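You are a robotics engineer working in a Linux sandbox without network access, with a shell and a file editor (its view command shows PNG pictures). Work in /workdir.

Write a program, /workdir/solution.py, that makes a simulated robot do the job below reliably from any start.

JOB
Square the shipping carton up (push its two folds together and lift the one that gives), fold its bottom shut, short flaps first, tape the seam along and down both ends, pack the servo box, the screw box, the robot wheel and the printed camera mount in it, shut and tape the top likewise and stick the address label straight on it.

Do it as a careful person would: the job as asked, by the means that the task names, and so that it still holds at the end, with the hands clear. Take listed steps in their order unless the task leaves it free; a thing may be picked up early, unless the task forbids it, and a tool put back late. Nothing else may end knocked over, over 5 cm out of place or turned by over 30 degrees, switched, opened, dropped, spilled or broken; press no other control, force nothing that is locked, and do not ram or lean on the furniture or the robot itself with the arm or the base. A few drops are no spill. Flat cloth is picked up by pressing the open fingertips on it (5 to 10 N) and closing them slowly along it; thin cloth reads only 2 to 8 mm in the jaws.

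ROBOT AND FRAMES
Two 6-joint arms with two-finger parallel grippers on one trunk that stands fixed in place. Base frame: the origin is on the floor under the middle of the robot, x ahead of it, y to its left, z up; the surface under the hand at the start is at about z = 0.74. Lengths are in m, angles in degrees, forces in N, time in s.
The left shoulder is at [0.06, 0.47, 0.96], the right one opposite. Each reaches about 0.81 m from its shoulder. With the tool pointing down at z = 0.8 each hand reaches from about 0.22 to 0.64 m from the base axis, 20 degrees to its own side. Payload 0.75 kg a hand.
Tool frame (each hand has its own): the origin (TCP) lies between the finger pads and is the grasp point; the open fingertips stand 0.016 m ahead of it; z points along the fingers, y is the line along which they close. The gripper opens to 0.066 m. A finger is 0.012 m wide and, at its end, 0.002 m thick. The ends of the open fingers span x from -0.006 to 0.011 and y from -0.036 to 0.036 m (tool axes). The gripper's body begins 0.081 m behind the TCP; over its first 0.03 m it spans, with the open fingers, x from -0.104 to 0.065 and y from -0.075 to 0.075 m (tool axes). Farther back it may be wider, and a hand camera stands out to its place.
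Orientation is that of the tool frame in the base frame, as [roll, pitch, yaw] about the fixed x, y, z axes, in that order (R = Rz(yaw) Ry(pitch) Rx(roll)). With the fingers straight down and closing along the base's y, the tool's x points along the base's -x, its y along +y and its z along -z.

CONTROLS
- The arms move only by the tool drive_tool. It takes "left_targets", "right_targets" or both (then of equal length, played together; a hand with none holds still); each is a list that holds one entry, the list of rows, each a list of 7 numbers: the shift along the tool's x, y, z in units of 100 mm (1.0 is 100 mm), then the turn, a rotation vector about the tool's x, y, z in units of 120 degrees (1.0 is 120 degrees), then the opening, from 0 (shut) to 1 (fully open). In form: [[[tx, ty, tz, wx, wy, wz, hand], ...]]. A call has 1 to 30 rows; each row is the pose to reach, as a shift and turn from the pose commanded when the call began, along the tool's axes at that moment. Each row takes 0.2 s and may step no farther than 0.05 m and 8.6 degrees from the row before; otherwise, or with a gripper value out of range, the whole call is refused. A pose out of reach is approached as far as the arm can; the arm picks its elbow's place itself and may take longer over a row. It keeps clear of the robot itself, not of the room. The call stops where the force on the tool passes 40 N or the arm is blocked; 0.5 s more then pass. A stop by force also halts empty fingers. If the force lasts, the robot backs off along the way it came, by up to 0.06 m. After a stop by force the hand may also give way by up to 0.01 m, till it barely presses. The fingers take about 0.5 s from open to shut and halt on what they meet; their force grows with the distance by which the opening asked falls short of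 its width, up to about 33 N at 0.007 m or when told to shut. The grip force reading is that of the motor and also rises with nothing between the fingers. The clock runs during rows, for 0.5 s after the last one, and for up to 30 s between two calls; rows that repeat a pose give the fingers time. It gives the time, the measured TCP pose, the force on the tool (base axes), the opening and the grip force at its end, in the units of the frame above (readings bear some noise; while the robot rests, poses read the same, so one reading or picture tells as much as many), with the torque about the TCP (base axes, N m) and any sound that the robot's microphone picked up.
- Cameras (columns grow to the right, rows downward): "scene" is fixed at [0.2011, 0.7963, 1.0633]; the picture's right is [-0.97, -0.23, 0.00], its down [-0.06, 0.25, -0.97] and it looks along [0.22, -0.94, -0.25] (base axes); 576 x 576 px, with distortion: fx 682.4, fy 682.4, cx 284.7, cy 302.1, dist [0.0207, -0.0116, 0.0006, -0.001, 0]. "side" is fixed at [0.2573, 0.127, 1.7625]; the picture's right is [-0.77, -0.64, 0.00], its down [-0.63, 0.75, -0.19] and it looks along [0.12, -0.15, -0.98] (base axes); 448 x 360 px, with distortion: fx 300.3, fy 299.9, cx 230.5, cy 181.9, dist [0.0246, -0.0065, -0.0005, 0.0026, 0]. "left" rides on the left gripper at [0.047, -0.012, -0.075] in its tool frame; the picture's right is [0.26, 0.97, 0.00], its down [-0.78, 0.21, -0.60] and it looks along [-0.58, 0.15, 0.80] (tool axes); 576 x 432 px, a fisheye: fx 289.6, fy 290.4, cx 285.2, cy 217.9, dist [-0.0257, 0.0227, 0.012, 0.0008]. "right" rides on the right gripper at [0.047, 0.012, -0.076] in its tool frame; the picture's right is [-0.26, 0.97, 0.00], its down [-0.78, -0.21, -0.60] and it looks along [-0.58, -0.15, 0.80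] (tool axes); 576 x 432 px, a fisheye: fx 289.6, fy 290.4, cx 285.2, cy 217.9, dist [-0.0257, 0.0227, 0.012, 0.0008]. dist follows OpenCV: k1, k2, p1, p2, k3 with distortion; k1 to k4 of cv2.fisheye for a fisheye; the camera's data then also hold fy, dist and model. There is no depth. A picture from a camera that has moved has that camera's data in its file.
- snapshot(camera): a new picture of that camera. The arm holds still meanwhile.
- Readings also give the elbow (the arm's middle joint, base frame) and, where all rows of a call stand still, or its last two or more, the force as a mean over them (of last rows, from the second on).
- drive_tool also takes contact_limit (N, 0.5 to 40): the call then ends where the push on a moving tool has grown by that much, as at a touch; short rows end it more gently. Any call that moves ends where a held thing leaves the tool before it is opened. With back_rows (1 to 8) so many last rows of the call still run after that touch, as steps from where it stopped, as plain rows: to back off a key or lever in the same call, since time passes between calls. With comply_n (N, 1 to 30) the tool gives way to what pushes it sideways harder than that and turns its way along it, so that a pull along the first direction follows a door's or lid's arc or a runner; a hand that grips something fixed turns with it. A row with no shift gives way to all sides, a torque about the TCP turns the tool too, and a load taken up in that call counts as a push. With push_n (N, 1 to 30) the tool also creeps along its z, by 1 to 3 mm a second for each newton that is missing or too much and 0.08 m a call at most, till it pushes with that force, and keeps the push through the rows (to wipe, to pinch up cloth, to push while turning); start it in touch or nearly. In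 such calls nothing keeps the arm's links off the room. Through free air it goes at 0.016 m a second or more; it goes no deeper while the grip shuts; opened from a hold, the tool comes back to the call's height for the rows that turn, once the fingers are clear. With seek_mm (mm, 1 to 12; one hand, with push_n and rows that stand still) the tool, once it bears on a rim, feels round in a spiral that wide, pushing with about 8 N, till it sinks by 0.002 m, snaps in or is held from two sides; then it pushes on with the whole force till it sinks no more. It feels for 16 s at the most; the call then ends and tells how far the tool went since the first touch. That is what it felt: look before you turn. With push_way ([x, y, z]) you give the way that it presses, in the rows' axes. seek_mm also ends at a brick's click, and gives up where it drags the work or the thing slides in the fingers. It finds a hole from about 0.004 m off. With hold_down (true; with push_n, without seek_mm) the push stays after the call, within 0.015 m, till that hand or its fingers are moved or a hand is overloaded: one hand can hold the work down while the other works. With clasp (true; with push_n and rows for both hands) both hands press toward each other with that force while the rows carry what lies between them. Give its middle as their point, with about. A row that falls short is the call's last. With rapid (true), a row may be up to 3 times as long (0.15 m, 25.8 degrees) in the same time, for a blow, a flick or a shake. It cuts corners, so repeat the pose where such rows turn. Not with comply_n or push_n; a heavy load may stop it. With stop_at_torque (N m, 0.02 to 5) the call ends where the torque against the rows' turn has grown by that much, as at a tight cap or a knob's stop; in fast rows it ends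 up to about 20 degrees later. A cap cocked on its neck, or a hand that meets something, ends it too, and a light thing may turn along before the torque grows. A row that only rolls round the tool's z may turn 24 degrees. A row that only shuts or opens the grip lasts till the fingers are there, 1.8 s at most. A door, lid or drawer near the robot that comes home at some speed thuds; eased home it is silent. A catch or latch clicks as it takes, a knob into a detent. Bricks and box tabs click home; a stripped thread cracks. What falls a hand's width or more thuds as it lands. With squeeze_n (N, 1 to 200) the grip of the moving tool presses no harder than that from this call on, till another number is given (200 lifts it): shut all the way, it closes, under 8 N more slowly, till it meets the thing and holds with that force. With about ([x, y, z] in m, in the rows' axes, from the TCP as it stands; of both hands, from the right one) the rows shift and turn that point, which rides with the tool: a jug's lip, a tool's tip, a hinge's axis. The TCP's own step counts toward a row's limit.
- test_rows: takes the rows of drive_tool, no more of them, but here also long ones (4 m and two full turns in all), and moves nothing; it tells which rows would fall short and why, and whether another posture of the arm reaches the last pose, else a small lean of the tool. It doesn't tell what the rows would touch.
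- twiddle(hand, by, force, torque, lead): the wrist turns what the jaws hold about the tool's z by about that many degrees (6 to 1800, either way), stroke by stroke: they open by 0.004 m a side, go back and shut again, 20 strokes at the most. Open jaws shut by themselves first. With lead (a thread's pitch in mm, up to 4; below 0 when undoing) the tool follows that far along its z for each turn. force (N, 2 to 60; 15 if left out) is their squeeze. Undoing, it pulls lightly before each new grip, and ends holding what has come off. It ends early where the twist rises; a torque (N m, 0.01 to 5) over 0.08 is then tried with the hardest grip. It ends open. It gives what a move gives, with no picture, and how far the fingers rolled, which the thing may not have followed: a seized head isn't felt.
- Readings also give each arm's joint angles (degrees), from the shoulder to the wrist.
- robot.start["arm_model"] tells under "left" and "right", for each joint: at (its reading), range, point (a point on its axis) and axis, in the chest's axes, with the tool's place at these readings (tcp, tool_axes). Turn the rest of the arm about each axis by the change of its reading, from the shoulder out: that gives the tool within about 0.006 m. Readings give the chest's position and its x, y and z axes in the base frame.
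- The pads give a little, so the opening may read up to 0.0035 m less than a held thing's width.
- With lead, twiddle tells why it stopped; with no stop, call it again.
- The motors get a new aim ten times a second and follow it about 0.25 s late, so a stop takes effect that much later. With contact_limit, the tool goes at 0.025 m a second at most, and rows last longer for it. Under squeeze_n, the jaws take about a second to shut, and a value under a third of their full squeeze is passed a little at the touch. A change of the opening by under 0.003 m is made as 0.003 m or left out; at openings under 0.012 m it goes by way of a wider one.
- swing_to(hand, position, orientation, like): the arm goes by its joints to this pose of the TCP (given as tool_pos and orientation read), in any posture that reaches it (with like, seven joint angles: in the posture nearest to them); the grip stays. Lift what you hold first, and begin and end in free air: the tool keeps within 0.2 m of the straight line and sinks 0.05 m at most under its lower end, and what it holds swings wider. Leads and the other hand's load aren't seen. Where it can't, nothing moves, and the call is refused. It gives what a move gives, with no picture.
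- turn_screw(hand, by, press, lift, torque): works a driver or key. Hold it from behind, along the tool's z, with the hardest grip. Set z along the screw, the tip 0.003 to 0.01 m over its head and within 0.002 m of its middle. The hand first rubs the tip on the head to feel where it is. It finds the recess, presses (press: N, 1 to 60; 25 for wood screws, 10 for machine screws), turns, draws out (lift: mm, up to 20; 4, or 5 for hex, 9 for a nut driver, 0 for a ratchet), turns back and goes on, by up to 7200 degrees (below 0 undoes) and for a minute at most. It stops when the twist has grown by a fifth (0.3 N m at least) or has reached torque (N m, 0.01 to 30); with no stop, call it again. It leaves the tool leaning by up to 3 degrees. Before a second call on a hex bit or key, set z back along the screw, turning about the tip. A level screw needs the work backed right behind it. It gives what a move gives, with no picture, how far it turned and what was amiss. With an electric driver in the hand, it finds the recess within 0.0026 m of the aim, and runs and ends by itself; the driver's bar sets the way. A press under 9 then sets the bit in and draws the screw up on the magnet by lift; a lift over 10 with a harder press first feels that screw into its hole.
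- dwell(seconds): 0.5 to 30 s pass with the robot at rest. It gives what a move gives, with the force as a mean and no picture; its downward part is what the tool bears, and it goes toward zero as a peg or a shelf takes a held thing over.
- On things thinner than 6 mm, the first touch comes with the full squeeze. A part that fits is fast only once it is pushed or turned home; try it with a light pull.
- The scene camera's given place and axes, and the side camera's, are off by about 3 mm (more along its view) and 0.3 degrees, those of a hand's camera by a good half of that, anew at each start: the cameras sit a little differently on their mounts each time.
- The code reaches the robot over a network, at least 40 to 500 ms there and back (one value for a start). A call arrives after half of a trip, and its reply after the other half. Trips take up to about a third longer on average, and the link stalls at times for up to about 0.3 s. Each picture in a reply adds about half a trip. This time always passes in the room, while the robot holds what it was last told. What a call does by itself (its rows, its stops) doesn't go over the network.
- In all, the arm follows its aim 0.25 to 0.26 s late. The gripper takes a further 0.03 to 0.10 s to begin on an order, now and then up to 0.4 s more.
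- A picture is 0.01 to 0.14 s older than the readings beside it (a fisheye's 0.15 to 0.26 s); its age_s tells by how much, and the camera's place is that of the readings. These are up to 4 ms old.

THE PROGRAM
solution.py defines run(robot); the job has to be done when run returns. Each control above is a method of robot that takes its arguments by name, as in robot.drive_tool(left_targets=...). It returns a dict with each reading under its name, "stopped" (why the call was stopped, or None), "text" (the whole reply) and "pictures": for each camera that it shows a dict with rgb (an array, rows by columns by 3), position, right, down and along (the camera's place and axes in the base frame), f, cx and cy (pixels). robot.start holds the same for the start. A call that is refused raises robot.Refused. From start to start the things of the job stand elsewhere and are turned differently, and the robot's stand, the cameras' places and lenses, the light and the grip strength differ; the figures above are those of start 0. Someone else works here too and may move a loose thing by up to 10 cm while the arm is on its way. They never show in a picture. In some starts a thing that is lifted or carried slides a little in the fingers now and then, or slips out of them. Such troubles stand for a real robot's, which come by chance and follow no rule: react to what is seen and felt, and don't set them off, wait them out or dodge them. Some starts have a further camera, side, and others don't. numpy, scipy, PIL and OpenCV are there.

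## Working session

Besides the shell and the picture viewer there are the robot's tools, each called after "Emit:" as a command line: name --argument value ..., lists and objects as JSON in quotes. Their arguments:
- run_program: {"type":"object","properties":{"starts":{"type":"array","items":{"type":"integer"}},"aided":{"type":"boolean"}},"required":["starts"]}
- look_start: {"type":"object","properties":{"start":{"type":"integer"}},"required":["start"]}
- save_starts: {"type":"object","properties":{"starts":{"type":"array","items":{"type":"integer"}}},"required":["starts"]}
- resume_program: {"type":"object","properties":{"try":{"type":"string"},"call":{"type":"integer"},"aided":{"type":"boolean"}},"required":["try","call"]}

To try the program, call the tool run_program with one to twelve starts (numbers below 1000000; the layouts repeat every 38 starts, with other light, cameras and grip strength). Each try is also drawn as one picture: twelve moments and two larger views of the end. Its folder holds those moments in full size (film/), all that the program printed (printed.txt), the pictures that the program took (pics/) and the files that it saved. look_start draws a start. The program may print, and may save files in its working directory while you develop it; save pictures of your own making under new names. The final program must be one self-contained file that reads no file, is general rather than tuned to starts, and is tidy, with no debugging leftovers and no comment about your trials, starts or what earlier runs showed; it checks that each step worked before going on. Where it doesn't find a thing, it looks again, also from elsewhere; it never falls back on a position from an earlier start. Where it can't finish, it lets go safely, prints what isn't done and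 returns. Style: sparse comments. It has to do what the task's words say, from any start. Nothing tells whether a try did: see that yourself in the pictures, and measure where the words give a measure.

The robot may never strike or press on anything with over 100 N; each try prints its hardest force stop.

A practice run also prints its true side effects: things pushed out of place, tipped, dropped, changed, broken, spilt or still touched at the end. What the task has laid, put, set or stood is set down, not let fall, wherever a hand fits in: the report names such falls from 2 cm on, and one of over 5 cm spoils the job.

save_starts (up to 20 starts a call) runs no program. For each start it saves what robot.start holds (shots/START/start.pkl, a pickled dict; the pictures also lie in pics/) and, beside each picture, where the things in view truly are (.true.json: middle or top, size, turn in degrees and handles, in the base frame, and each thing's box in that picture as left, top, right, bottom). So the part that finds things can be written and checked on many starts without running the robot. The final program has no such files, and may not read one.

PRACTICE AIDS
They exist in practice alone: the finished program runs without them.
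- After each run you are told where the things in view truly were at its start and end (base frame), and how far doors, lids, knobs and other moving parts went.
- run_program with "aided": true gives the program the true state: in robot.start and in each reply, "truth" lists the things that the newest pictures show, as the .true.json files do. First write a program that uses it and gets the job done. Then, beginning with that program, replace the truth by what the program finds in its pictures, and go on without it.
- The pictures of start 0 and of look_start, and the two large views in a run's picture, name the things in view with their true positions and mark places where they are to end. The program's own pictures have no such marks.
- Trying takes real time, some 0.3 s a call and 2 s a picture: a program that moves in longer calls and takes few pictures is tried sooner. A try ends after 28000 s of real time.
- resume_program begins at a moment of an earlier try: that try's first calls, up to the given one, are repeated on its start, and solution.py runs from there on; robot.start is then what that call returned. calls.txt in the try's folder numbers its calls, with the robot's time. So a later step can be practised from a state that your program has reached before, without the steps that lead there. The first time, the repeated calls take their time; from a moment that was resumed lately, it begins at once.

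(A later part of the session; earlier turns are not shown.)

Emit:
run_program --starts '[200,201,202,203,204,205,206,207,208,209,210,211]'

```text
start 200: the program ran to its end; ended at 1645 s after 1125 calls; force stops 0; side effects: none; picture: runs/092_start200/film.png
truly, at the start (base frame, m): shipping carton middle [0.415, -0.225, 0.742], turned -90.0 degrees; servo box middle [0.32, 0.165, 0.754], turned 62.0 degrees; shipping carton inside top [0.37, -0.225, 0.818], turned -90.0 degrees; screw box middle [0.422, 0.062, 0.756], turned -65.0 degrees; robot wheel middle [0.295, 0.071, 0.751], turned -43.0 degrees; printed camera mount middle [0.495, 0.114, 0.757], turned -165.0 degrees; address label middle [0.54, 0.0, 0.815], turned -90.0 degrees; shipping carton left bottom flap middle [0.33, -0.195, 0.748], turned to 0.0 degrees (shut 90.0, open 0.0); shipping carton left wall middle [0.415, -0.195, 0.748], turned to 2.0 degrees (shut 90.0, open 0.0); shipping carton front bottom flap middle [0.326, -0.225, 0.742], turned to 0.0 degrees (shut 90.0, open 0.0); shipping carton left top flap middle [0.5, -0.195, 0.748], turned to 0.0 degrees (shut 90.0, open 0.0); shipping carton back bottom flap middle [0.326, -0.375, 0.751], turned to 0.0 degrees (shut 90.0, open 0.0); shipping carton front top flap middle [0.504, -0.225, 0.742], turned to 0.0 degrees (shut 90.0, open 0.0); shipping carton back wall middle [0.415, -0.375, 0.751], turned to 178.0 degrees (shut 90.0, open 0.0); label feeder middle [0.566, 0.0, 0.777], turned -90.0 degrees; shipping carton right bottom flap middle [0.33, -0.405, 0.744], turned to -0.0 degrees (shut 90.0, open 0.0)
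truly, at the end (base frame, m): shipping carton middle [0.431, -0.146, 0.792], turned -91.0 degrees; servo box middle [0.316, -0.176, 0.761], turned 88.0 degrees; shipping carton inside top [0.354, -0.144, 0.748], turned -91.0 degrees; screw box middle [0.392, -0.169, 0.762], turned -95.0 degrees; robot wheel middle [0.389, -0.094, 0.758], turned 131.0 degrees; address label middle [0.325, -0.139, 0.845], turned 179.0 degrees; shipping carton right top flap middle [0.354, -0.21, 0.839], turned to 89.9 degrees (shut 90.0, open 0.0); shipping carton right wall middle [0.351, -0.248, 0.792], turned to 92.3 degrees (shut 90.0, open 0.0); shipping carton back top flap middle [0.315, -0.137, 0.843], turned to 90.2 degrees (shut 90.0, open 0.0); shipping carton front top flap middle [0.392, -0.145, 0.843], turned to 90.2 degrees (shut 90.0, open 0.0); shipping carton back wall middle [0.277, -0.136, 0.792], turned to 87.7 degrees (shut 90.0, open 0.0); shipping carton left top flap middle [0.354, -0.072, 0.839], turned to 90.0 degrees (shut 90.0, open 0.0); shipping carton back bottom flap middle [0.315, -0.137, 0.742], turned to 90.0 degrees (shut 90.0, open 0.0); shipping carton front bottom flap middle [0.392, -0.145, 0.742], turned to 90.0 degrees (shut 90.0, open 0.0); red tape gun middle [0.449, -0.608, 0.769], turned 12.0 degrees; shipping carton left wall middle [0.357, -0.034, 0.792], turned to 92.3 degrees (shut 90.0, open 0.0)
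truly, parts that move: shipping carton left bottom flap turns from 90 (shut) to 0 (open) degrees: 0 at the start, 0 to 160.4 on the way, 89.7 at the end; shipping carton left wall turns from 90 (shut) to 0 (open) degrees: 2 at the start, 2 to 135 on the way, 92.3 at the end; shipping carton front bottom flap turns from 90 (shut) to 0 (open) degrees: 0 at the start, 0 to 90.5 on the way, 90 at the end; shipping carton left top flap turns from 90 (shut) to 0 (open) degrees: 0 at the start, -0.9 to 150.4 on the way, 90 at the end; shipping carton back bottom flap turns from 90 (shut) to 0 (open) degrees: 0 at the start, -8.2 to 90.3 on the way, 90 at the end; shipping carton front top flap turns from 90 (shut) to 0 (open) degrees: 0 at the start, -64.4 to 90.3 on the way, 90.2 at the end; shipping carton back wall turns from 90 (shut) to 0 (open) degrees: 178 at the start, 45 to 178 on the way, 87.7 at the end; shipping carton right bottom flap turns from 90 (shut) to 0 (open) degrees: -0 at the start, -1.4 to 155.4 on the way, 89.7 at the end

start 201: the program ran to its end; ended at 1609 s after 1001 calls; force stops 0; side effects: none; picture: runs/092_start201/film.png
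truly, at the start (base frame, m): shipping carton middle [0.403, -0.086, 0.742], turned -68.0 degrees; servo box middle [0.33, 0.103, 0.754], turned -75.0 degrees; shipping carton inside top [0.361, -0.102, 0.818], turned -68.0 degrees; screw box middle [0.505, 0.148, 0.756], turned 91.0 degrees; robot wheel middle [0.503, 0.279, 0.751], turned -98.0 degrees; printed camera mount middle [0.431, 0.202, 0.757], turned -119.0 degrees; address label middle [0.585, 0.095, 0.815], turned -98.0 degrees; shipping carton left bottom flap middle [0.313, -0.089, 0.748], turned to 0.0 degrees (shut 90.0, open 0.0); shipping carton front bottom flap middle [0.32, -0.118, 0.742], turned to 0.0 degrees (shut 90.0, open 0.0); shipping carton left wall middle [0.392, -0.058, 0.748], turned to 2.0 degrees (shut 90.0, open 0.0); shipping carton back bottom flap middle [0.376, -0.258, 0.751], turned to 0.0 degrees (shut 90.0, open 0.0); shipping carton back wall middle [0.458, -0.225, 0.751], turned to 178.0 degrees (shut 90.0, open 0.0); shipping carton right bottom flap middle [0.39, -0.284, 0.744], turned to -0.0 degrees (shut 90.0, open 0.0); shipping carton left top flap middle [0.471, -0.026, 0.748], turned to 0.0 degrees (shut 90.0, open 0.0); shipping carton right wall middle [0.469, -0.253, 0.744], turned to 2.0 degrees (shut 90.0, open 0.0); shipping carton front top flap middle [0.485, -0.053, 0.742], turned to 0.0 degrees (shut 90.0, open 0.0)
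truly, at the end (base frame, m): shipping carton middle [0.455, -0.14, 0.792], turned -102.0 degrees; servo box middle [0.338, -0.147, 0.761], turned -102.0 degrees; shipping carton inside top [0.38, -0.124, 0.748], turned -102.0 degrees; screw box middle [0.41, -0.153, 0.762], turned -99.0 degrees; robot wheel middle [0.422, -0.089, 0.758], turned -22.0 degrees; address label middle [0.346, -0.123, 0.845], turned 168.0 degrees; shipping carton right top flap middle [0.364, -0.195, 0.839], turned to 89.9 degrees (shut 90.0, open 0.0); shipping carton right wall middle [0.358, -0.232, 0.792], turned to 87.5 degrees (shut 90.0, open 0.0); shipping carton back top flap middle [0.341, -0.123, 0.843], turned to 90.2 degrees (shut 90.0, open 0.0); shipping carton front top flap middle [0.418, -0.132, 0.843], turned to 90.2 degrees (shut 90.0, open 0.0); shipping carton back wall middle [0.303, -0.115, 0.792], turned to 92.5 degrees (shut 90.0, open 0.0); shipping carton left top flap middle [0.394, -0.061, 0.839], turned to 89.9 degrees (shut 90.0, open 0.0); shipping carton back bottom flap middle [0.341, -0.123, 0.742], turned to 90.0 degrees (shut 90.0, open 0.0); shipping carton front bottom flap middle [0.418, -0.132, 0.742], turned to 90.0 degrees (shut 90.0, open 0.0); shipping carton left wall middle [0.401, -0.023, 0.792], turned to 87.5 degrees (shut 90.0, open 0.0); shipping carton left bottom flap middle [0.394, -0.061, 0.745], turned to 89.7 degrees (shut 90.0, open 0.0)
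truly, parts that move: shipping carton left bottom flap turns from 90 (shut) to 0 (open) degrees: 0 at the start, 0 to 159.8 on the way, 89.7 at the end; shipping carton front bottom flap turns from 90 (shut) to 0 (open) degrees: 0 at the start, 0 to 90.4 on the way, 90 at the end; shipping carton left wall turns from 90 (shut) to 0 (open) degrees: 2 at the start, 2 to 135 on the way, 87.5 at the end; shipping carton back bottom flap turns from 90 (shut) to 0 (open) degrees: 0 at the start, -10.6 to 90.3 on the way, 90 at the end; shipping carton back wall turns from 90 (shut) to 0 (open) degrees: 178 at the start, 45 to 178 on the way, 92.5 at the end; shipping carton right bottom flap turns from 90 (shut) to 0 (open) degrees: -0 at the start, -0 to 154.6 on the way, 89.7 at the end; shipping carton left top flap turns from 90 (shut) to 0 (open) degrees: 0 at the start, 0 to 151.9 on the way, 89.9 at the end; shipping carton right wall turns from 90 (shut) to 0 (open) degrees: 2 at the start, 2 to 135 on the way, 87.5 at the end

start 202: the program ran to its end; ended at 1541 s after 1104 calls; force stops 0; side effects: none; picture: runs/092_start202/film.png
truly, at the start (base frame, m): shipping carton middle [0.42, -0.156, 0.742], turned -90.0 degrees; servo box middle [0.352, 0.071, 0.754], turned 173.0 degrees; shipping carton inside top [0.375, -0.156, 0.818], turned -90.0 degrees; screw box middle [0.35, -0.006, 0.756], turned -94.0 degrees; robot wheel middle [0.465, 0.078, 0.751], turned -90.0 degrees; printed camera mount middle [0.556, 0.154, 0.757], turned 26.0 degrees; address label middle [0.566, 0.05, 0.815], turned -91.0 degrees; shipping carton back bottom flap middle [0.331, -0.306, 0.751], turned to 0.0 degrees (shut 90.0, open 0.0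); shipping carton back wall middle [0.42, -0.306, 0.751], turned to 178.0 degrees (shut 90.0, open 0.0); shipping carton right bottom flap middle [0.335, -0.336, 0.744], turned to -0.0 degrees (shut 90.0, open 0.0); shipping carton front bottom flap middle [0.331, -0.156, 0.742], turned to 0.0 degrees (shut 90.0, open 0.0); shipping carton left bottom flap middle [0.335, -0.126, 0.748], turned to 0.0 degrees (shut 90.0, open 0.0); shipping carton left wall middle [0.42, -0.126, 0.748], turned to 2.0 degrees (shut 90.0, open 0.0); shipping carton back top flap middle [0.508, -0.306, 0.751], turned to 0.0 degrees (shut 90.0, open 0.0); shipping carton front top flap middle [0.509, -0.156, 0.742], turned to 0.0 degrees (shut 90.0, open 0.0); shipping carton left top flap middle [0.505, -0.126, 0.748], turned to 0.0 degrees (shut 90.0, open 0.0)
truly, at the end (base frame, m): shipping carton middle [0.456, -0.138, 0.792], turned -95.0 degrees; servo box middle [0.341, -0.173, 0.761], turned -93.0 degrees; shipping carton inside top [0.379, -0.132, 0.748], turned -95.0 degrees; screw box middle [0.411, -0.174, 0.763], turned -95.0 degrees; robot wheel middle [0.415, -0.096, 0.758], turned 113.0 degrees; printed camera mount middle [0.345, -0.096, 0.765], turned 177.0 degrees; address label middle [0.347, -0.132, 0.845], turned 175.0 degrees; shipping carton right top flap middle [0.373, -0.201, 0.839], turned to 89.9 degrees (shut 90.0, open 0.0); shipping carton right wall middle [0.37, -0.239, 0.792], turned to 89.5 degrees (shut 90.0, open 0.0); shipping carton back top flap middle [0.34, -0.13, 0.843], turned to 90.2 degrees (shut 90.0, open 0.0); shipping carton front top flap middle [0.418, -0.135, 0.843], turned to 90.3 degrees (shut 90.0, open 0.0); shipping carton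 back wall middle [0.302, -0.127, 0.792], turned to 90.5 degrees (shut 90.0, open 0.0); shipping carton left top flap middle [0.385, -0.064, 0.839], turned to 90.0 degrees (shut 90.0, open 0.0); shipping carton back bottom flap middle [0.34, -0.13, 0.742], turned to 90.0 degrees (shut 90.0, open 0.0); shipping carton front bottom flap middle [0.418, -0.135, 0.742], turned to 90.0 degrees (shut 90.0, open 0.0); red tape gun middle [0.476, -0.592, 0.769], turned 2.0 degrees
truly, parts that move: shipping carton back bottom flap turns from 90 (shut) to 0 (open) degrees: 0 at the start, -7.5 to 90.3 on the way, 90 at the end; shipping carton back wall turns from 90 (shut) to 0 (open) degrees: 178 at the start, 45 to 178 on the way, 90.5 at the end; shipping carton right bottom flap turns from 90 (shut) to 0 (open) degrees: -0 at the start, -0.3 to 158.8 on the way, 89.7 at the end; shipping carton front bottom flap turns from 90 (shut) to 0 (open) degrees: 0 at the start, 0 to 90.3 on the way, 90 at the end; shipping carton left bottom flap turns from 90 (shut) to 0 (open) degrees: 0 at the start, 0 to 155.2 on the way, 89.7 at the end; shipping carton left wall turns from 90 (shut) to 0 (open) degrees: 2 at the start, 2 to 135 on the way, 89.5 at the end; shipping carton back top flap turns from 90 (shut) to 0 (open) degrees: 0 at the start, -49.6 to 90.3 on the way, 90.2 at the end; shipping carton front top flap turns from 90 (shut) to 0 (open) degrees: 0 at the start, -64.7 to 90.3 on the way, 90.3 at the end

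start 203: the program ran to its end; ended at 1702 s after 1057 calls; force stops 0; side effects: none; picture: runs/092_start203/film.png
truly, at the start (base frame, m): shipping carton middle [0.548, -0.178, 0.742], turned -101.0 degrees; servo box middle [0.344, 0.164, 0.754], turned 112.0 degrees; shipping carton inside top [0.504, -0.169, 0.818], turned -101.0 degrees; screw box middle [0.359, -0.121, 0.756], turned -132.0 degrees; robot wheel middle [0.486, 0.039, 0.751], turned 176.0 degrees; printed camera mount middle [0.486, 0.199, 0.757], turned 42.0 degrees; address label middle [0.59, 0.05, 0.815], turned -90.0 degrees; shipping carton back bottom flap middle [0.431, -0.307, 0.751], turned to 0.0 degrees (shut 90.0, open 0.0); shipping carton front bottom flap middle [0.46, -0.16, 0.742], turned to 0.0 degrees (shut 90.0, open 0.0); shipping carton left bottom flap middle [0.47, -0.132, 0.748], turned to 0.0 degrees (shut 90.0, open 0.0); shipping carton right bottom flap middle [0.429, -0.338, 0.744], turned to -0.0 degrees (shut 90.0, open 0.0); shipping carton back wall middle [0.518, -0.325, 0.751], turned to 178.0 degrees (shut 90.0, open 0.0); shipping carton left wall middle [0.553, -0.148, 0.748], turned to 2.0 degrees (shut 90.0, open 0.0); shipping carton right wall middle [0.512, -0.355, 0.744], turned to 2.0 degrees (shut 90.0, open 0.0); shipping carton back top flap middle [0.605, -0.342, 0.751], turned to 0.0 degrees (shut 90.0, open 0.0); shipping carton left top flap middle [0.637, -0.165, 0.748], turned to 0.0 degrees (shut 90.0, open 0.0)
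truly, at the end (base frame, m): shipping carton middle [0.46, -0.137, 0.792], turned -91.0 degrees; servo box middle [0.35, -0.153, 0.76], turned 89.0 degrees; shipping carton inside top [0.384, -0.135, 0.748], turned -91.0 degrees; screw box middle [0.419, -0.15, 0.762], turned -91.0 degrees; robot wheel middle [0.421, -0.092, 0.758], turned -125.0 degrees; printed camera mount middle [0.35, -0.097, 0.765], turned -1.0 degrees; address label middle [0.353, -0.14, 0.845], turned 179.0 degrees; shipping carton right top flap middle [0.382, -0.204, 0.839], turned to 90.0 degrees (shut 90.0, open 0.0); shipping carton right wall middle [0.381, -0.242, 0.792], turned to 89.6 degrees (shut 90.0, open 0.0); shipping carton back top flap middle [0.345, -0.135, 0.843], turned to 90.3 degrees (shut 90.0, open 0.0); shipping carton front top flap middle [0.422, -0.136, 0.843], turned to 90.3 degrees (shut 90.0, open 0.0); shipping carton back wall middle [0.307, -0.135, 0.792], turned to 90.4 degrees (shut 90.0, open 0.0); shipping carton left top flap middle [0.385, -0.067, 0.839], turned to 90.0 degrees (shut 90.0, open 0.0); shipping carton back bottom flap middle [0.345, -0.135, 0.742], turned to 90.0 degrees (shut 90.0, open 0.0); shipping carton front bottom flap middle [0.422, -0.136, 0.742], turned to 90.0 degrees (shut 90.0, open 0.0); red tape gun middle [0.499, -0.571, 0.769], turned 11.0 degrees
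truly, parts that move: shipping carton back bottom flap turns from 90 (shut) to 0 (open) degrees: 0 at the start, -7.3 to 90.3 on the way, 90 at the end; shipping carton front bottom flap turns from 90 (shut) to 0 (open) degrees: 0 at the start, 0 to 90.3 on the way, 90 at the end; shipping carton left bottom flap turns from 90 (shut) to 0 (open) degrees: 0 at the start, 0 to 153.1 on the way, 89.7 at the end; shipping carton right bottom flap turns from 90 (shut) to 0 (open) degrees: -0 at the start, -0.5 to 152.2 on the way, 89.7 at the end; shipping carton back wall turns from 90 (shut) to 0 (open) degrees: 178 at the start, 45 to 178 on the way, 90.4 at the end; shipping carton left wall turns from 90 (shut) to 0 (open) degrees: 2 at the start, 2 to 135 on the way, 89.6 at the end; shipping carton right wall turns from 90 (shut) to 0 (open) degrees: 2 at the start, 2 to 135 on the way, 89.6 at the end; shipping carton back top flap turns from 90 (shut) to 0 (open) degrees: 0 at the start, -69.1 to 90.3 on the way, 90.3 at the end

start 204: the program ran to its end; ended at 1688 s after 1060 calls; force stops 1, the hardest at 40 N; side effects: none; picture: runs/092_start204/film.png
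truly, at the start (base frame, m): shipping carton middle [0.38, -0.055, 0.742], turned -115.0 degrees; servo box middle [0.303, 0.132, 0.754], turned -3.0 degrees; shipping carton inside top [0.34, -0.036, 0.818], turned -115.0 degrees; screw box middle [0.38, 0.188, 0.756], turned 91.0 degrees; robot wheel middle [0.335, 0.305, 0.751], turned 148.0 degrees; printed camera mount middle [0.423, 0.353, 0.757], turned 35.0 degrees; address label middle [0.504, 0.213, 0.815], turned -90.0 degrees; shipping carton back bottom flap middle [0.236, -0.153, 0.751], turned to 0.0 degrees (shut 90.0, open 0.0); shipping carton front bottom flap middle [0.3, -0.018, 0.742], turned to 0.0 degrees (shut 90.0, open 0.0); shipping carton left bottom flap middle [0.316, 0.008, 0.748], turned to 0.0 degrees (shut 90.0, open 0.0); label feeder middle [0.53, 0.213, 0.777], turned -90.0 degrees; shipping carton back wall middle [0.317, -0.191, 0.751], turned to 178.0 degrees (shut 90.0, open 0.0); shipping carton right bottom flap middle [0.227, -0.182, 0.744], turned to -0.0 degrees (shut 90.0, open 0.0); shipping carton left wall middle [0.393, -0.028, 0.748], turned to 2.0 degrees (shut 90.0, open 0.0); shipping carton right wall middle [0.304, -0.219, 0.744], turned to 2.0 degrees (shut 90.0, open 0.0); shipping carton back top flap middle [0.397, -0.229, 0.751], turned to 0.0 degrees (shut 90.0, open 0.0)
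truly, at the end (base frame, m): shipping carton middle [0.425, -0.138, 0.792], turned -101.0 degrees; servo box middle [0.311, -0.147, 0.761], turned 82.0 degrees; shipping carton inside top [0.349, -0.124, 0.748], turned -101.0 degrees; screw box middle [0.382, -0.151, 0.762], turned 82.0 degrees; robot wheel middle [0.392, -0.084, 0.758], turned -90.0 degrees; printed camera mount middle [0.319, -0.086, 0.765], turned 173.0 degrees; address label middle [0.317, -0.123, 0.845], turned 169.0 degrees; shipping carton right top flap middle [0.334, -0.195, 0.836], turned to 94.1 degrees (shut 90.0, open 0.0); shipping carton right wall middle [0.329, -0.232, 0.792], turned to 87.4 degrees (shut 90.0, open 0.0); shipping carton back top flap middle [0.31, -0.123, 0.843], turned to 90.2 degrees (shut 90.0, open 0.0); shipping carton front top flap middle [0.387, -0.131, 0.843], turned to 90.3 degrees (shut 90.0, open 0.0); red tape gun middle [0.446, -0.36, 0.769], turned 13.0 degrees; shipping carton back wall middle [0.272, -0.116, 0.792], turned to 92.6 degrees (shut 90.0, open 0.0); shipping carton left top flap middle [0.363, -0.06, 0.839], turned to 90.0 degrees (shut 90.0, open 0.0); label feeder middle [0.53, 0.213, 0.777], turned -90.0 degrees; shipping carton back bottom flap middle [0.31, -0.123, 0.742], turned to 90.0 degrees (shut 90.0, open 0.0)
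truly, parts that move: shipping carton back bottom flap turns from 90 (shut) to 0 (open) degrees: 0 at the start, -9.5 to 90.4 on the way, 90 at the end; shipping carton front bottom flap turns from 90 (shut) to 0 (open) degrees: 0 at the start, -0.1 to 90.3 on the way, 90 at the end; shipping carton left bottom flap turns from 90 (shut) to 0 (open) degrees: 0 at the start, 0 to 153.9 on the way, 89.7 at the end; shipping carton back wall turns from 90 (shut) to 0 (open) degrees: 178 at the start, 45 to 178 on the way, 92.6 at the end; shipping carton right bottom flap turns from 90 (shut) to 0 (open) degrees: -0 at the start, -0.2 to 159.5 on the way, 89.7 at the end; shipping carton left wall turns from 90 (shut) to 0 (open) degrees: 2 at the start, 2 to 135 on the way, 87.4 at the end; shipping carton right wall turns from 90 (shut) to 0 (open) degrees: 2 at the start, 2 to 135 on the way, 87.4 at the end; shipping carton back top flap turns from 90 (shut) to 0 (open) degrees: 0 at the start, -50 to 90.4 on the way, 90.2 at the end

start 205: the program ran to its end; ended at 1617 s after 1137 calls; force stops 0; side effects: none; picture: runs/092_start205/film.png
truly, at the start (base frame, m): servo box middle [0.337, 0.088, 0.754], turned -45.0 degrees; shipping carton inside top [0.371, -0.135, 0.818], turned -66.0 degrees; screw box middle [0.43, 0.182, 0.756], turned -2.0 degrees; robot wheel middle [0.459, 0.084, 0.751], turned -142.0 degrees; printed camera mount middle [0.545, 0.285, 0.757], turned 28.0 degrees; address label middle [0.578, 0.15, 0.815], turned -109.0 degrees; shipping carton left bottom flap middle [0.322, -0.124, 0.748], turned to 0.0 degrees (shut 90.0, open 0.0); shipping carton front bottom flap middle [0.331, -0.153, 0.742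], turned to 0.0 degrees (shut 90.0, open 0.0); shipping carton left wall middle [0.4, -0.09, 0.748], turned to 2.0 degrees (shut 90.0, open 0.0); shipping carton back bottom flap middle [0.391, -0.29, 0.751], turned to 0.0 degrees (shut 90.0, open 0.0); shipping carton back wall middle [0.473, -0.254, 0.751], turned to 178.0 degrees (shut 90.0, open 0.0); shipping carton right bottom flap middle [0.407, -0.316, 0.744], turned to -0.0 degrees (shut 90.0, open 0.0); shipping carton left top flap middle [0.478, -0.055, 0.748], turned to 0.0 degrees (shut 90.0, open 0.0); shipping carton front top flap middle [0.493, -0.081, 0.742], turned to 0.0 degrees (shut 90.0, open 0.0); shipping carton right wall middle [0.485, -0.282, 0.744], turned to 2.0 degrees (shut 90.0, open 0.0); shipping carton back top flap middle [0.554, -0.219, 0.751], turned to 0.0 degrees (shut 90.0, open 0.0)
truly, at the end (base frame, m): shipping carton middle [0.451, -0.143, 0.792], turned -100.0 degrees; servo box middle [0.336, -0.14, 0.76], turned -106.0 degrees; shipping carton inside top [0.375, -0.129, 0.748], turned -100.0 degrees; screw box middle [0.406, -0.156, 0.762], turned 79.0 degrees; robot wheel middle [0.413, -0.081, 0.758], turned -2.0 degrees; printed camera mount middle [0.343, -0.079, 0.765], turned 170.0 degrees; address label middle [0.341, -0.125, 0.846], turned 170.0 degrees; shipping carton right top flap middle [0.364, -0.196, 0.839], turned to 90.0 degrees (shut 90.0, open 0.0); shipping carton right wall middle [0.356, -0.233, 0.792], turned to 91.0 degrees (shut 90.0, open 0.0); shipping carton back top flap middle [0.338, -0.12, 0.843], turned to 90.3 degrees (shut 90.0, open 0.0); shipping carton front top flap middle [0.413, -0.136, 0.843], turned to 90.3 degrees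 (shut 90.0, open 0.0); shipping carton back wall middle [0.3, -0.113, 0.792], turned to 89.0 degrees (shut 90.0, open 0.0); shipping carton left top flap middle [0.387, -0.06, 0.839], turned to 90.0 degrees (shut 90.0, open 0.0); shipping carton back bottom flap middle [0.338, -0.12, 0.742], turned to 90.0 degrees (shut 90.0, open 0.0); shipping carton front bottom flap middle [0.413, -0.136, 0.742], turned to 90.0 degrees (shut 90.0, open 0.0); red tape gun middle [0.508, -0.551, 0.769], turned 1.0 degrees
truly, parts that move: shipping carton left bottom flap turns from 90 (shut) to 0 (open) degrees: 0 at the start, 0 to 162.8 on the way, 89.7 at the end; shipping carton front bottom flap turns from 90 (shut) to 0 (open) degrees: 0 at the start, 0 to 90.5 on the way, 90 at the end; shipping carton left wall turns from 90 (shut) to 0 (open) degrees: 2 at the start, 2 to 135 on the way, 91 at the end; shipping carton back bottom flap turns from 90 (shut) to 0 (open) degrees: 0 at the start, -12 to 90.6 on the way, 90 at the end; shipping carton back wall turns from 90 (shut) to 0 (open) degrees: 178 at the start, 45 to 178 on the way, 89 at the end; shipping carton right bottom flap turns from 90 (shut) to 0 (open) degrees: -0 at the start, -0 to 161.6 on the way, 89.7 at the end; shipping carton left top flap turns from 90 (shut) to 0 (open) degrees: 0 at the start, 0 to 152.7 on the way, 90 at the end; shipping carton front top flap turns from 90 (shut) to 0 (open) degrees: 0 at the start, -63.5 to 90.3 on the way, 90.3 at the end

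start 206: the program ran to its end; ended at 1643 s after 1075 calls; force stops 0; side effects: none; picture: runs/092_start206/film.png
truly, at the start (base frame, m): shipping carton middle [0.388, -0.167, 0.742], turned -108.0 degrees; servo box middle [0.355, 0.042, 0.754], turned -29.0 degrees; shipping carton inside top [0.345, -0.153, 0.818], turned -108.0 degrees; screw box middle [0.282, 0.281, 0.756], turned -75.0 degrees; robot wheel middle [0.524, -0.031, 0.751], turned 78.0 degrees; printed camera mount middle [0.391, 0.209, 0.757], turned -172.0 degrees; address label middle [0.564, 0.115, 0.815], turned -79.0 degrees; shipping carton left wall middle [0.397, -0.138, 0.748], turned to 2.0 degrees (shut 90.0, open 0.0); shipping carton back wall middle [0.342, -0.31, 0.751], turned to 178.0 degrees (shut 90.0, open 0.0); shipping carton left bottom flap middle [0.316, -0.112, 0.748], turned to 0.0 degrees (shut 90.0, open 0.0); shipping carton front bottom flap middle [0.303, -0.14, 0.742], turned to 0.0 degrees (shut 90.0, open 0.0); shipping carton left top flap middle [0.478, -0.164, 0.748], turned to 0.0 degrees (shut 90.0, open 0.0); shipping carton front top flap middle [0.472, -0.194, 0.742], turned to 0.0 degrees (shut 90.0, open 0.0); shipping carton back bottom flap middle [0.257, -0.283, 0.751], turned to 0.0 degrees (shut 90.0, open 0.0); shipping carton back top flap middle [0.427, -0.337, 0.751], turned to 0.0 degrees (shut 90.0, open 0.0); shipping carton right wall middle [0.333, -0.339, 0.744], turned to 2.0 degrees (shut 90.0, open 0.0)
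truly, at the end (base frame, m): shipping carton middle [0.431, -0.137, 0.792], turned -92.0 degrees; servo box middle [0.317, -0.173, 0.761], turned -91.0 degrees; shipping carton inside top [0.354, -0.135, 0.748], turned -92.0 degrees; screw box middle [0.392, -0.153, 0.762], turned -89.0 degrees; robot wheel middle [0.389, -0.092, 0.758], turned 3.0 degrees; address label middle [0.323, -0.136, 0.845], turned 178.0 degrees; shipping carton right top flap middle [0.351, -0.205, 0.839], turned to 89.7 degrees (shut 90.0, open 0.0); shipping carton right wall middle [0.35, -0.244, 0.792], turned to 88.3 degrees (shut 90.0, open 0.0); shipping carton back top flap middle [0.315, -0.138, 0.843], turned to 89.8 degrees (shut 90.0, open 0.0); shipping carton front top flap middle [0.393, -0.136, 0.843], turned to 89.9 degrees (shut 90.0, open 0.0); shipping carton back wall middle [0.277, -0.136, 0.792], turned to 91.7 degrees (shut 90.0, open 0.0); shipping carton left top flap middle [0.357, -0.068, 0.839], turned to 89.7 degrees (shut 90.0, open 0.0); shipping carton back bottom flap middle [0.315, -0.138, 0.742], turned to 90.0 degrees (shut 90.0, open 0.0); shipping carton front bottom flap middle [0.393, -0.136, 0.742], turned to 90.0 degrees (shut 90.0, open 0.0); shipping carton left wall middle [0.358, -0.03, 0.792], turned to 88.3 degrees (shut 90.0, open 0.0); shipping carton left bottom flap middle [0.357, -0.068, 0.745], turned to 89.7 degrees (shut 90.0, open 0.0)
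truly, parts that move: shipping carton left wall turns from 90 (shut) to 0 (open) degrees: 2 at the start, 2 to 135 on the way, 88.3 at the end; shipping carton back wall turns from 90 (shut) to 0 (open) degrees: 178 at the start, 45 to 178 on the way, 91.7 at the end; shipping carton left bottom flap turns from 90 (shut) to 0 (open) degrees: 0 at the start, 0 to 155 on the way, 89.7 at the end; shipping carton front bottom flap turns from 90 (shut) to 0 (open) degrees: 0 at the start, 0 to 90.3 on the way, 90 at the end; shipping carton left top flap turns from 90 (shut) to 0 (open) degrees: 0 at the start, 0 to 147.8 on the way, 89.7 at the end; shipping carton front top flap turns from 90 (shut) to 0 (open) degrees: 0 at the start, -69.5 to 90.3 on the way, 89.9 at the end; shipping carton back bottom flap turns from 90 (shut) to 0 (open) degrees: 0 at the start, -8.6 to 90.4 on the way, 90 at the end; shipping carton back top flap turns from 90 (shut) to 0 (open) degrees: 0 at the start, -68.3 to 90.3 on the way, 89.8 at the end

start 207: the program ran to its end; ended at 1853 s after 1071 calls; force stops 0; side effects: none; picture: runs/092_start207/film.png
truly, at the start (base frame, m): shipping carton middle [0.395, -0.251, 0.742], turned -68.0 degrees; servo box middle [0.463, 0.083, 0.754], turned -160.0 degrees; shipping carton inside top [0.354, -0.267, 0.818], turned -68.0 degrees; screw box middle [0.345, 0.14, 0.756], turned 8.0 degrees; robot wheel middle [0.361, 0.029, 0.751], turned 130.0 degrees; printed camera mount middle [0.45, 0.169, 0.757], turned 88.0 degrees; address label middle [0.617, 0.03, 0.815], turned -106.0 degrees; shipping carton left bottom flap middle [0.305, -0.254, 0.748], turned to 0.0 degrees (shut 90.0, open 0.0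); shipping carton front bottom flap middle [0.312, -0.284, 0.742], turned to 0.0 degrees (shut 90.0, open 0.0); shipping carton left wall middle [0.384, -0.223, 0.748], turned to 2.0 degrees (shut 90.0, open 0.0); shipping carton back bottom flap middle [0.368, -0.423, 0.751], turned to 0.0 degrees (shut 90.0, open 0.0); shipping carton back wall middle [0.451, -0.39, 0.751], turned to 178.0 degrees (shut 90.0, open 0.0); shipping carton right bottom flap middle [0.383, -0.449, 0.744], turned to -0.0 degrees (shut 90.0, open 0.0); shipping carton left top flap middle [0.463, -0.191, 0.748], turned to 0.0 degrees (shut 90.0, open 0.0); shipping carton right wall middle [0.462, -0.418, 0.744], turned to 2.0 degrees (shut 90.0, open 0.0); shipping carton front top flap middle [0.477, -0.218, 0.742], turned to 0.0 degrees (shut 90.0, open 0.0)
truly, at the end (base frame, m): shipping carton middle [0.449, -0.13, 0.792], turned -100.0 degrees; servo box middle [0.333, -0.13, 0.76], turned 79.0 degrees; shipping carton inside top [0.373, -0.118, 0.748], turned -100.0 degrees; screw box middle [0.405, -0.139, 0.762], turned 79.0 degrees; robot wheel middle [0.416, -0.079, 0.758], turned 145.0 degrees; address label middle [0.343, -0.109, 0.846], turned 170.0 degrees; shipping carton right top flap middle [0.363, -0.183, 0.839], turned to 89.9 degrees (shut 90.0, open 0.0); shipping carton right wall middle [0.355, -0.221, 0.792], turned to 91.4 degrees (shut 90.0, open 0.0); shipping carton back top flap middle [0.336, -0.107, 0.843], turned to 90.2 degrees (shut 90.0, open 0.0); shipping carton front top flap middle [0.411, -0.124, 0.843], turned to 90.2 degrees (shut 90.0, open 0.0); shipping carton back wall middle [0.298, -0.101, 0.792], turned to 88.6 degrees (shut 90.0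, open 0.0); shipping carton left top flap middle [0.384, -0.048, 0.839], turned to 89.9 degrees (shut 90.0, open 0.0); shipping carton back bottom flap middle [0.336, -0.107, 0.742], turned to 90.0 degrees (shut 90.0, open 0.0); shipping carton front bottom flap middle [0.411, -0.124, 0.742], turned to 90.0 degrees (shut 90.0, open 0.0); shipping carton left wall middle [0.391, -0.01, 0.792], turned to 91.4 degrees (shut 90.0, open 0.0); shipping carton left bottom flap middle [0.384, -0.048, 0.745], turned to 89.7 degrees (shut 90.0, open 0.0)
truly, parts that move: shipping carton left bottom flap turns from 90 (shut) to 0 (open) degrees: 0 at the start, 0 to 144.1 on the way, 89.7 at the end; shipping carton front bottom flap turns from 90 (shut) to 0 (open) degrees: 0 at the start, 0 to 90.3 on the way, 90 at the end; shipping carton left wall turns from 90 (shut) to 0 (open) degrees: 2 at the start, 2 to 135 on the way, 91.4 at the end; shipping carton back bottom flap turns from 90 (shut) to 0 (open) degrees: 0 at the start, -11.2 to 90.4 on the way, 90 at the end; shipping carton back wall turns from 90 (shut) to 0 (open) degrees: 178 at the start, 45 to 178 on the way, 88.6 at the end; shipping carton right bottom flap turns from 90 (shut) to 0 (open) degrees: -0 at the start, -0.2 to 157.6 on the way, 89.7 at the end; shipping carton left top flap turns from 90 (shut) to 0 (open) degrees: 0 at the start, 0 to 152.4 on the way, 89.9 at the end; shipping carton right wall turns from 90 (shut) to 0 (open) degrees: 2 at the start, 2 to 135 on the way, 91.4 at the end

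start 208: the program ran to its end; ended at 2396 s after 1278 calls; force stops 0; side effects: none; picture: runs/092_start208/film.png
truly, at the start (base frame, m): shipping carton middle [0.443, -0.197, 0.742], turned -106.0 degrees; servo box middle [0.29, -0.017, 0.754], turned -115.0 degrees; shipping carton inside top [0.4, -0.185, 0.818], turned -106.0 degrees; screw box middle [0.319, 0.239, 0.756], turned -59.0 degrees; robot wheel middle [0.446, 0.188, 0.751], turned 167.0 degrees; printed camera mount middle [0.279, 0.163, 0.757], turned -17.0 degrees; address label middle [0.445, 0.043, 0.815], turned -94.0 degrees; shipping carton left bottom flap middle [0.369, -0.145, 0.748], turned to 0.0 degrees (shut 90.0, open 0.0); shipping carton front bottom flap middle [0.357, -0.173, 0.742], turned to 0.0 degrees (shut 90.0, open 0.0); label feeder middle [0.471, 0.041, 0.777], turned -94.0 degrees; shipping carton left wall middle [0.451, -0.168, 0.748], turned to 2.0 degrees (shut 90.0, open 0.0); shipping carton back bottom flap middle [0.317, -0.317, 0.751], turned to 0.0 degrees (shut 90.0, open 0.0); shipping carton back wall middle [0.402, -0.341, 0.751], turned to 178.0 degrees (shut 90.0, open 0.0); shipping carton left top flap middle [0.532, -0.191, 0.748], turned to 0.0 degrees (shut 90.0, open 0.0); shipping carton front top flap middle [0.528, -0.221, 0.742], turned to 0.0 degrees (shut 90.0, open 0.0); shipping carton back top flap middle [0.488, -0.365, 0.751], turned to 0.0 degrees (shut 90.0, open 0.0)
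truly, at the end (base frame, m): shipping carton middle [0.424, -0.161, 0.792], turned -97.0 degrees; servo box middle [0.309, -0.167, 0.76], turned -96.0 degrees; shipping carton inside top [0.348, -0.151, 0.748], turned -97.0 degrees; screw box middle [0.379, -0.172, 0.762], turned -95.0 degrees; robot wheel middle [0.388, -0.11, 0.758], turned -49.0 degrees; printed camera mount middle [0.317, -0.115, 0.765], turned 177.0 degrees; address label middle [0.316, -0.151, 0.845], turned 172.0 degrees; shipping carton right top flap middle [0.337, -0.222, 0.839], turned to 90.0 degrees (shut 90.0, open 0.0); shipping carton right wall middle [0.334, -0.26, 0.792], turned to 87.4 degrees (shut 90.0, open 0.0); shipping carton back top flap middle [0.309, -0.152, 0.843], turned to 90.3 degrees (shut 90.0, open 0.0); shipping carton front top flap middle [0.386, -0.156, 0.843], turned to 90.3 degrees (shut 90.0, open 0.0); shipping carton back wall middle [0.271, -0.148, 0.792], turned to 92.6 degrees (shut 90.0, open 0.0); shipping carton left top flap middle [0.358, -0.086, 0.839], turned to 90.0 degrees (shut 90.0, open 0.0); shipping carton back bottom flap middle [0.309, -0.152, 0.742], turned to 90.0 degrees (shut 90.0, open 0.0); red tape gun middle [0.365, -0.598, 0.769], turned 21.0 degrees; shipping carton front bottom flap middle [0.386, -0.156, 0.742], turned to 90.0 degrees (shut 90.0, open 0.0)
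truly, parts that move: shipping carton left bottom flap turns from 90 (shut) to 0 (open) degrees: 0 at the start, -0.5 to 160.9 on the way, 89.7 at the end; shipping carton front bottom flap turns from 90 (shut) to 0 (open) degrees: 0 at the start, 0 to 90.5 on the way, 90 at the end; shipping carton left wall turns from 90 (shut) to 0 (open) degrees: 2 at the start, 2 to 135 on the way, 87.4 at the end; shipping carton back bottom flap turns from 90 (shut) to 0 (open) degrees: 0 at the start, -2.5 to 90.3 on the way, 90 at the end; shipping carton back wall turns from 90 (shut) to 0 (open) degrees: 178 at the start, 45 to 178 on the way, 92.6 at the end; shipping carton left top flap turns from 90 (shut) to 0 (open) degrees: 0 at the start, 0 to 150.9 on the way, 90 at the end; shipping carton front top flap turns from 90 (shut) to 0 (open) degrees: 0 at the start, -68.8 to 90.3 on the way, 90.3 at the end; shipping carton back top flap turns from 90 (shut) to 0 (open) degrees: 0 at the start, -63 to 90.3 on the way, 90.3 at the end

start 209: the program ran to its end; ended at 1847 s after 1204 calls; force stops 0; side effects: none; picture: runs/092_start209/film.png
truly, at the start (base frame, m): shipping carton middle [0.379, -0.149, 0.742], turned -71.0 degrees; servo box middle [0.355, 0.28, 0.754], turned -16.0 degrees; shipping carton inside top [0.336, -0.163, 0.818], turned -71.0 degrees; screw box middle [0.456, 0.256, 0.756], turned 38.0 degrees; robot wheel middle [0.385, 0.101, 0.751], turned -160.0 degrees; printed camera mount middle [0.301, 0.058, 0.757], turned -16.0 degrees; address label middle [0.577, 0.081, 0.815], turned -73.0 degrees; shipping carton left wall middle [0.369, -0.12, 0.748], turned to 2.0 degrees (shut 90.0, open 0.0);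 shipping carton left top flap middle [0.449, -0.092, 0.748], turned to 0.0 degrees (shut 90.0, open 0.0); shipping carton left bottom flap middle [0.288, -0.148, 0.748], turned to 0.0 degrees (shut 90.0, open 0.0); shipping carton front top flap middle [0.462, -0.12, 0.742], turned to 0.0 degrees (shut 90.0, open 0.0); shipping carton front bottom flap middle [0.295, -0.178, 0.742], turned to 0.0 degrees (shut 90.0, open 0.0); shipping carton back wall middle [0.428, -0.29, 0.751], turned to 178.0 degrees (shut 90.0, open 0.0); shipping carton back top flap middle [0.512, -0.261, 0.751], turned to 0.0 degrees (shut 90.0, open 0.0); shipping carton back bottom flap middle [0.344, -0.32, 0.751], turned to 0.0 degrees (shut 90.0, open 0.0); label feeder middle [0.602, 0.089, 0.777], turned -73.0 degrees
truly, at the end (base frame, m): shipping carton middle [0.428, -0.144, 0.792], turned -96.0 degrees; servo box middle [0.314, -0.161, 0.761], turned 85.0 degrees; shipping carton inside top [0.351, -0.136, 0.748], turned -96.0 degrees; screw box middle [0.39, -0.156, 0.762], turned -95.0 degrees; robot wheel middle [0.39, -0.095, 0.758], turned 2.0 degrees; printed camera mount middle [0.319, -0.112, 0.763], turned -5.0 degrees; address label middle [0.321, -0.133, 0.845], turned 175.0 degrees; shipping carton right top flap middle [0.344, -0.205, 0.839], turned to 90.0 degrees (shut 90.0, open 0.0); shipping carton right wall middle [0.34, -0.243, 0.792], turned to 89.3 degrees (shut 90.0, open 0.0); shipping carton back top flap middle [0.313, -0.133, 0.843], turned to 90.2 degrees (shut 90.0, open 0.0); shipping carton front top flap middle [0.39, -0.14, 0.843], turned to 90.3 degrees (shut 90.0, open 0.0); shipping carton back wall middle [0.275, -0.129, 0.792], turned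 to 90.7 degrees (shut 90.0, open 0.0); red tape gun middle [0.424, -0.55, 0.769], turned 18.0 degrees; shipping carton left top flap middle [0.359, -0.069, 0.839], turned to 90.0 degrees (shut 90.0, open 0.0); shipping carton back bottom flap middle [0.313, -0.133, 0.742], turned to 90.0 degrees (shut 90.0, open 0.0); shipping carton front bottom flap middle [0.39, -0.14, 0.742], turned to 90.0 degrees (shut 90.0, open 0.0)
truly, parts that move: shipping carton left wall turns from 90 (shut) to 0 (open) degrees: 2 at the start, 2 to 135 on the way, 89.3 at the end; shipping carton left top flap turns from 90 (shut) to 0 (open) degrees: 0 at the start, 0 to 152.3 on the way, 90 at the end; shipping carton left bottom flap turns from 90 (shut) to 0 (open) degrees: 0 at the start, 0 to 156.3 on the way, 89.7 at the end; shipping carton front top flap turns from 90 (shut) to 0 (open) degrees: 0 at the start, -74.6 to 90.3 on the way, 90.3 at the end; shipping carton front bottom flap turns from 90 (shut) to 0 (open) degrees: 0 at the start, 0 to 90.3 on the way, 90 at the end; shipping carton back wall turns from 90 (shut) to 0 (open) degrees: 178 at the start, 45 to 178 on the way, 90.7 at the end; shipping carton back top flap turns from 90 (shut) to 0 (open) degrees: 0 at the start, -50.4 to 90.3 on the way, 90.2 at the end; shipping carton back bottom flap turns from 90 (shut) to 0 (open) degrees: 0 at the start, -11.8 to 90.3 on the way, 90 at the end

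start 210: the program ran to its end; ended at 1579 s after 1120 calls; force stops 0; side effects: none; picture: runs/092_start210/film.png
truly, at the start (base frame, m): shipping carton middle [0.421, -0.193, 0.742], turned -77.0 degrees; servo box middle [0.458, -0.003, 0.754], turned 11.0 degrees; shipping carton inside top [0.377, -0.203, 0.818], turned -77.0 degrees; screw box middle [0.35, 0.072, 0.756], turned 76.0 degrees; robot wheel middle [0.432, 0.198, 0.751], turned 63.0 degrees; printed camera mount middle [0.315, 0.166, 0.757], turned 75.0 degrees; address label middle [0.601, 0.02, 0.815], turned -78.0 degrees; shipping carton left bottom flap middle [0.331, -0.183, 0.748], turned to 0.0 degrees (shut 90.0, open 0.0); shipping carton front bottom flap middle [0.334, -0.213, 0.742], turned to 0.0 degrees (shut 90.0, open 0.0); shipping carton left wall middle [0.414, -0.163, 0.748], turned to 2.0 degrees (shut 90.0, open 0.0); shipping carton back bottom flap middle [0.369, -0.359, 0.751], turned to 0.0 degrees (shut 90.0, open 0.0); shipping carton back wall middle [0.456, -0.338, 0.751], turned to 178.0 degrees (shut 90.0, open 0.0); shipping carton right bottom flap middle [0.38, -0.387, 0.744], turned to -0.0 degrees (shut 90.0, open 0.0); shipping carton left top flap middle [0.496, -0.144, 0.748], turned to 0.0 degrees (shut 90.0, open 0.0); shipping carton front top flap middle [0.507, -0.172, 0.742], turned to 0.0 degrees (shut 90.0, open 0.0); shipping carton right wall middle [0.463, -0.368, 0.744], turned to 2.0 degrees (shut 90.0, open 0.0)
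truly, at the end (base frame, m): shipping carton middle [0.452, -0.13, 0.792], turned -84.0 degrees; servo box middle [0.345, -0.174, 0.761], turned 96.0 degrees; shipping carton inside top [0.375, -0.138, 0.748], turned -84.0 degrees; screw box middle [0.411, -0.147, 0.762], turned 93.0 degrees; robot wheel middle [0.407, -0.092, 0.758], turned -165.0 degrees; printed camera mount middle [0.337, -0.103, 0.765], turned 4.0 degrees; address label middle [0.344, -0.139, 0.845], turned -174.0 degrees; shipping carton right top flap middle [0.384, -0.204, 0.839], turned to 90.0 degrees (shut 90.0, open 0.0); shipping carton right wall middle [0.386, -0.242, 0.792], turned to 92.0 degrees (shut 90.0, open 0.0); shipping carton back top flap middle [0.336, -0.137, 0.843], turned to 90.3 degrees (shut 90.0, open 0.0); shipping carton front top flap middle [0.414, -0.134, 0.843], turned to 90.3 degrees (shut 90.0, open 0.0); shipping carton back wall middle [0.298, -0.141, 0.792], turned to 88.0 degrees (shut 90.0, open 0.0); shipping carton left top flap middle [0.367, -0.067, 0.839], turned to 90.0 degrees (shut 90.0, open 0.0); shipping carton back bottom flap middle [0.336, -0.137, 0.742], turned to 90.0 degrees (shut 90.0, open 0.0); shipping carton front bottom flap middle [0.414, -0.134, 0.742], turned to 90.0 degrees (shut 90.0, open 0.0); red tape gun middle [0.482, -0.555, 0.769], turned -2.0 degrees
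truly, parts that move: shipping carton left bottom flap turns from 90 (shut) to 0 (open) degrees: 0 at the start, 0 to 156.1 on the way, 89.7 at the end; shipping carton front bottom flap turns from 90 (shut) to 0 (open) degrees: 0 at the start, 0 to 90.3 on the way, 90 at the end; shipping carton left wall turns from 90 (shut) to 0 (open) degrees: 2 at the start, 2 to 135 on the way, 92 at the end; shipping carton back bottom flap turns from 90 (shut) to 0 (open) degrees: 0 at the start, -7.3 to 90.3 on the way, 90 at the end; shipping carton back wall turns from 90 (shut) to 0 (open) degrees: 178 at the start, 45 to 178 on the way, 88 at the end; shipping carton right bottom flap turns from 90 (shut) to 0 (open) degrees: -0 at the start, -0.1 to 156.5 on the way, 89.7 at the end; shipping carton left top flap turns from 90 (shut) to 0 (open) degrees: 0 at the start, 0 to 152.2 on the way, 90 at the end; shipping carton front top flap turns from 90 (shut) to 0 (open) degrees: 0 at the start, -59.8 to 90.3 on the way, 90.3 at the end

start 211: the program ran to its end; ended at 1621 s after 1050 calls; force stops 1, the hardest at 40 N; side effects: none; picture: runs/092_start211/film.png
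truly, at the start (base frame, m): shipping carton middle [0.455, -0.196, 0.742], turned -91.0 degrees; servo box middle [0.361, -0.001, 0.754], turned -91.0 degrees; shipping carton inside top [0.41, -0.195, 0.818], turned -91.0 degrees; screw box middle [0.4, 0.213, 0.756], turned 101.0 degrees; robot wheel middle [0.384, 0.101, 0.751], turned -41.0 degrees; printed camera mount middle [0.334, 0.189, 0.757], turned 163.0 degrees; address label middle [0.54, 0.05, 0.815], turned -90.0 degrees; shipping carton left bottom flap middle [0.37, -0.164, 0.748], turned to 0.0 degrees (shut 90.0, open 0.0); shipping carton front bottom flap middle [0.366, -0.194, 0.742], turned to 0.0 degrees (shut 90.0, open 0.0); shipping carton left wall middle [0.455, -0.165, 0.748], turned to 2.0 degrees (shut 90.0, open 0.0); shipping carton back bottom flap middle [0.364, -0.344, 0.751], turned to 0.0 degrees (shut 90.0, open 0.0); shipping carton back wall middle [0.453, -0.345, 0.751], turned to 178.0 degrees (shut 90.0, open 0.0); shipping carton left top flap middle [0.54, -0.166, 0.748], turned to 0.0 degrees (shut 90.0, open 0.0); shipping carton right bottom flap middle [0.368, -0.375, 0.744], turned to -0.0 degrees (shut 90.0, open 0.0); shipping carton front top flap middle [0.544, -0.197, 0.742], turned to 0.0 degrees (shut 90.0, open 0.0); shipping carton back top flap middle [0.542, -0.347, 0.751], turned to 0.0 degrees (shut 90.0, open 0.0)
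truly, at the end (base frame, m): shipping carton middle [0.42, -0.145, 0.792], turned -105.0 degrees; servo box middle [0.299, -0.153, 0.761], turned -103.0 degrees; shipping carton inside top [0.346, -0.125, 0.748], turned -105.0 degrees; screw box middle [0.376, -0.148, 0.762], turned 72.0 degrees; robot wheel middle [0.392, -0.087, 0.758], turned -148.0 degrees; printed camera mount middle [0.318, -0.1, 0.763], turned -17.0 degrees; address label middle [0.317, -0.115, 0.845], turned 165.0 degrees; shipping carton right top flap middle [0.329, -0.189, 0.839], turned to 90.0 degrees (shut 90.0, open 0.0); shipping carton right wall middle [0.318, -0.226, 0.792], turned to 91.6 degrees (shut 90.0, open 0.0); shipping carton front top flap middle [0.383, -0.135, 0.843], turned to 90.3 degrees (shut 90.0, open 0.0); shipping carton back top flap middle [0.31, -0.11, 0.843], turned to 90.2 degrees (shut 90.0, open 0.0); shipping carton back wall middle [0.273, -0.1, 0.792], turned to 88.4 degrees (shut 90.0, open 0.0); shipping carton left top flap middle [0.363, -0.056, 0.839], turned to 90.0 degrees (shut 90.0, open 0.0); shipping carton front bottom flap middle [0.383, -0.135, 0.742], turned to 90.0 degrees (shut 90.0, open 0.0); shipping carton back bottom flap middle [0.31, -0.11, 0.742], turned to 90.0 degrees (shut 90.0, open 0.0); red tape gun middle [0.488, -0.577, 0.769], turned 9.0 degrees
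truly, parts that move: shipping carton left bottom flap turns from 90 (shut) to 0 (open) degrees: 0 at the start, 0 to 154.9 on the way, 89.7 at the end; shipping carton front bottom flap turns from 90 (shut) to 0 (open) degrees: 0 at the start, 0 to 90.3 on the way, 90 at the end; shipping carton left wall turns from 90 (shut) to 0 (open) degrees: 2 at the start, 2 to 135 on the way, 91.6 at the end; shipping carton back bottom flap turns from 90 (shut) to 0 (open) degrees: 0 at the start, -5.4 to 90.3 on the way, 90 at the end; shipping carton back wall turns from 90 (shut) to 0 (open) degrees: 178 at the start, 45 to 178 on the way, 88.4 at the end; shipping carton left top flap turns from 90 (shut) to 0 (open) degrees: 0 at the start, 0 to 149.9 on the way, 90 at the end; shipping carton right bottom flap turns from 90 (shut) to 0 (open) degrees: -0 at the start, -0.2 to 152.9 on the way, 89.7 at the end; shipping carton front top flap turns from 90 (shut) to 0 (open) degrees: 0 at the start, -52.5 to 90.3 on the way, 90.3 at the end
```

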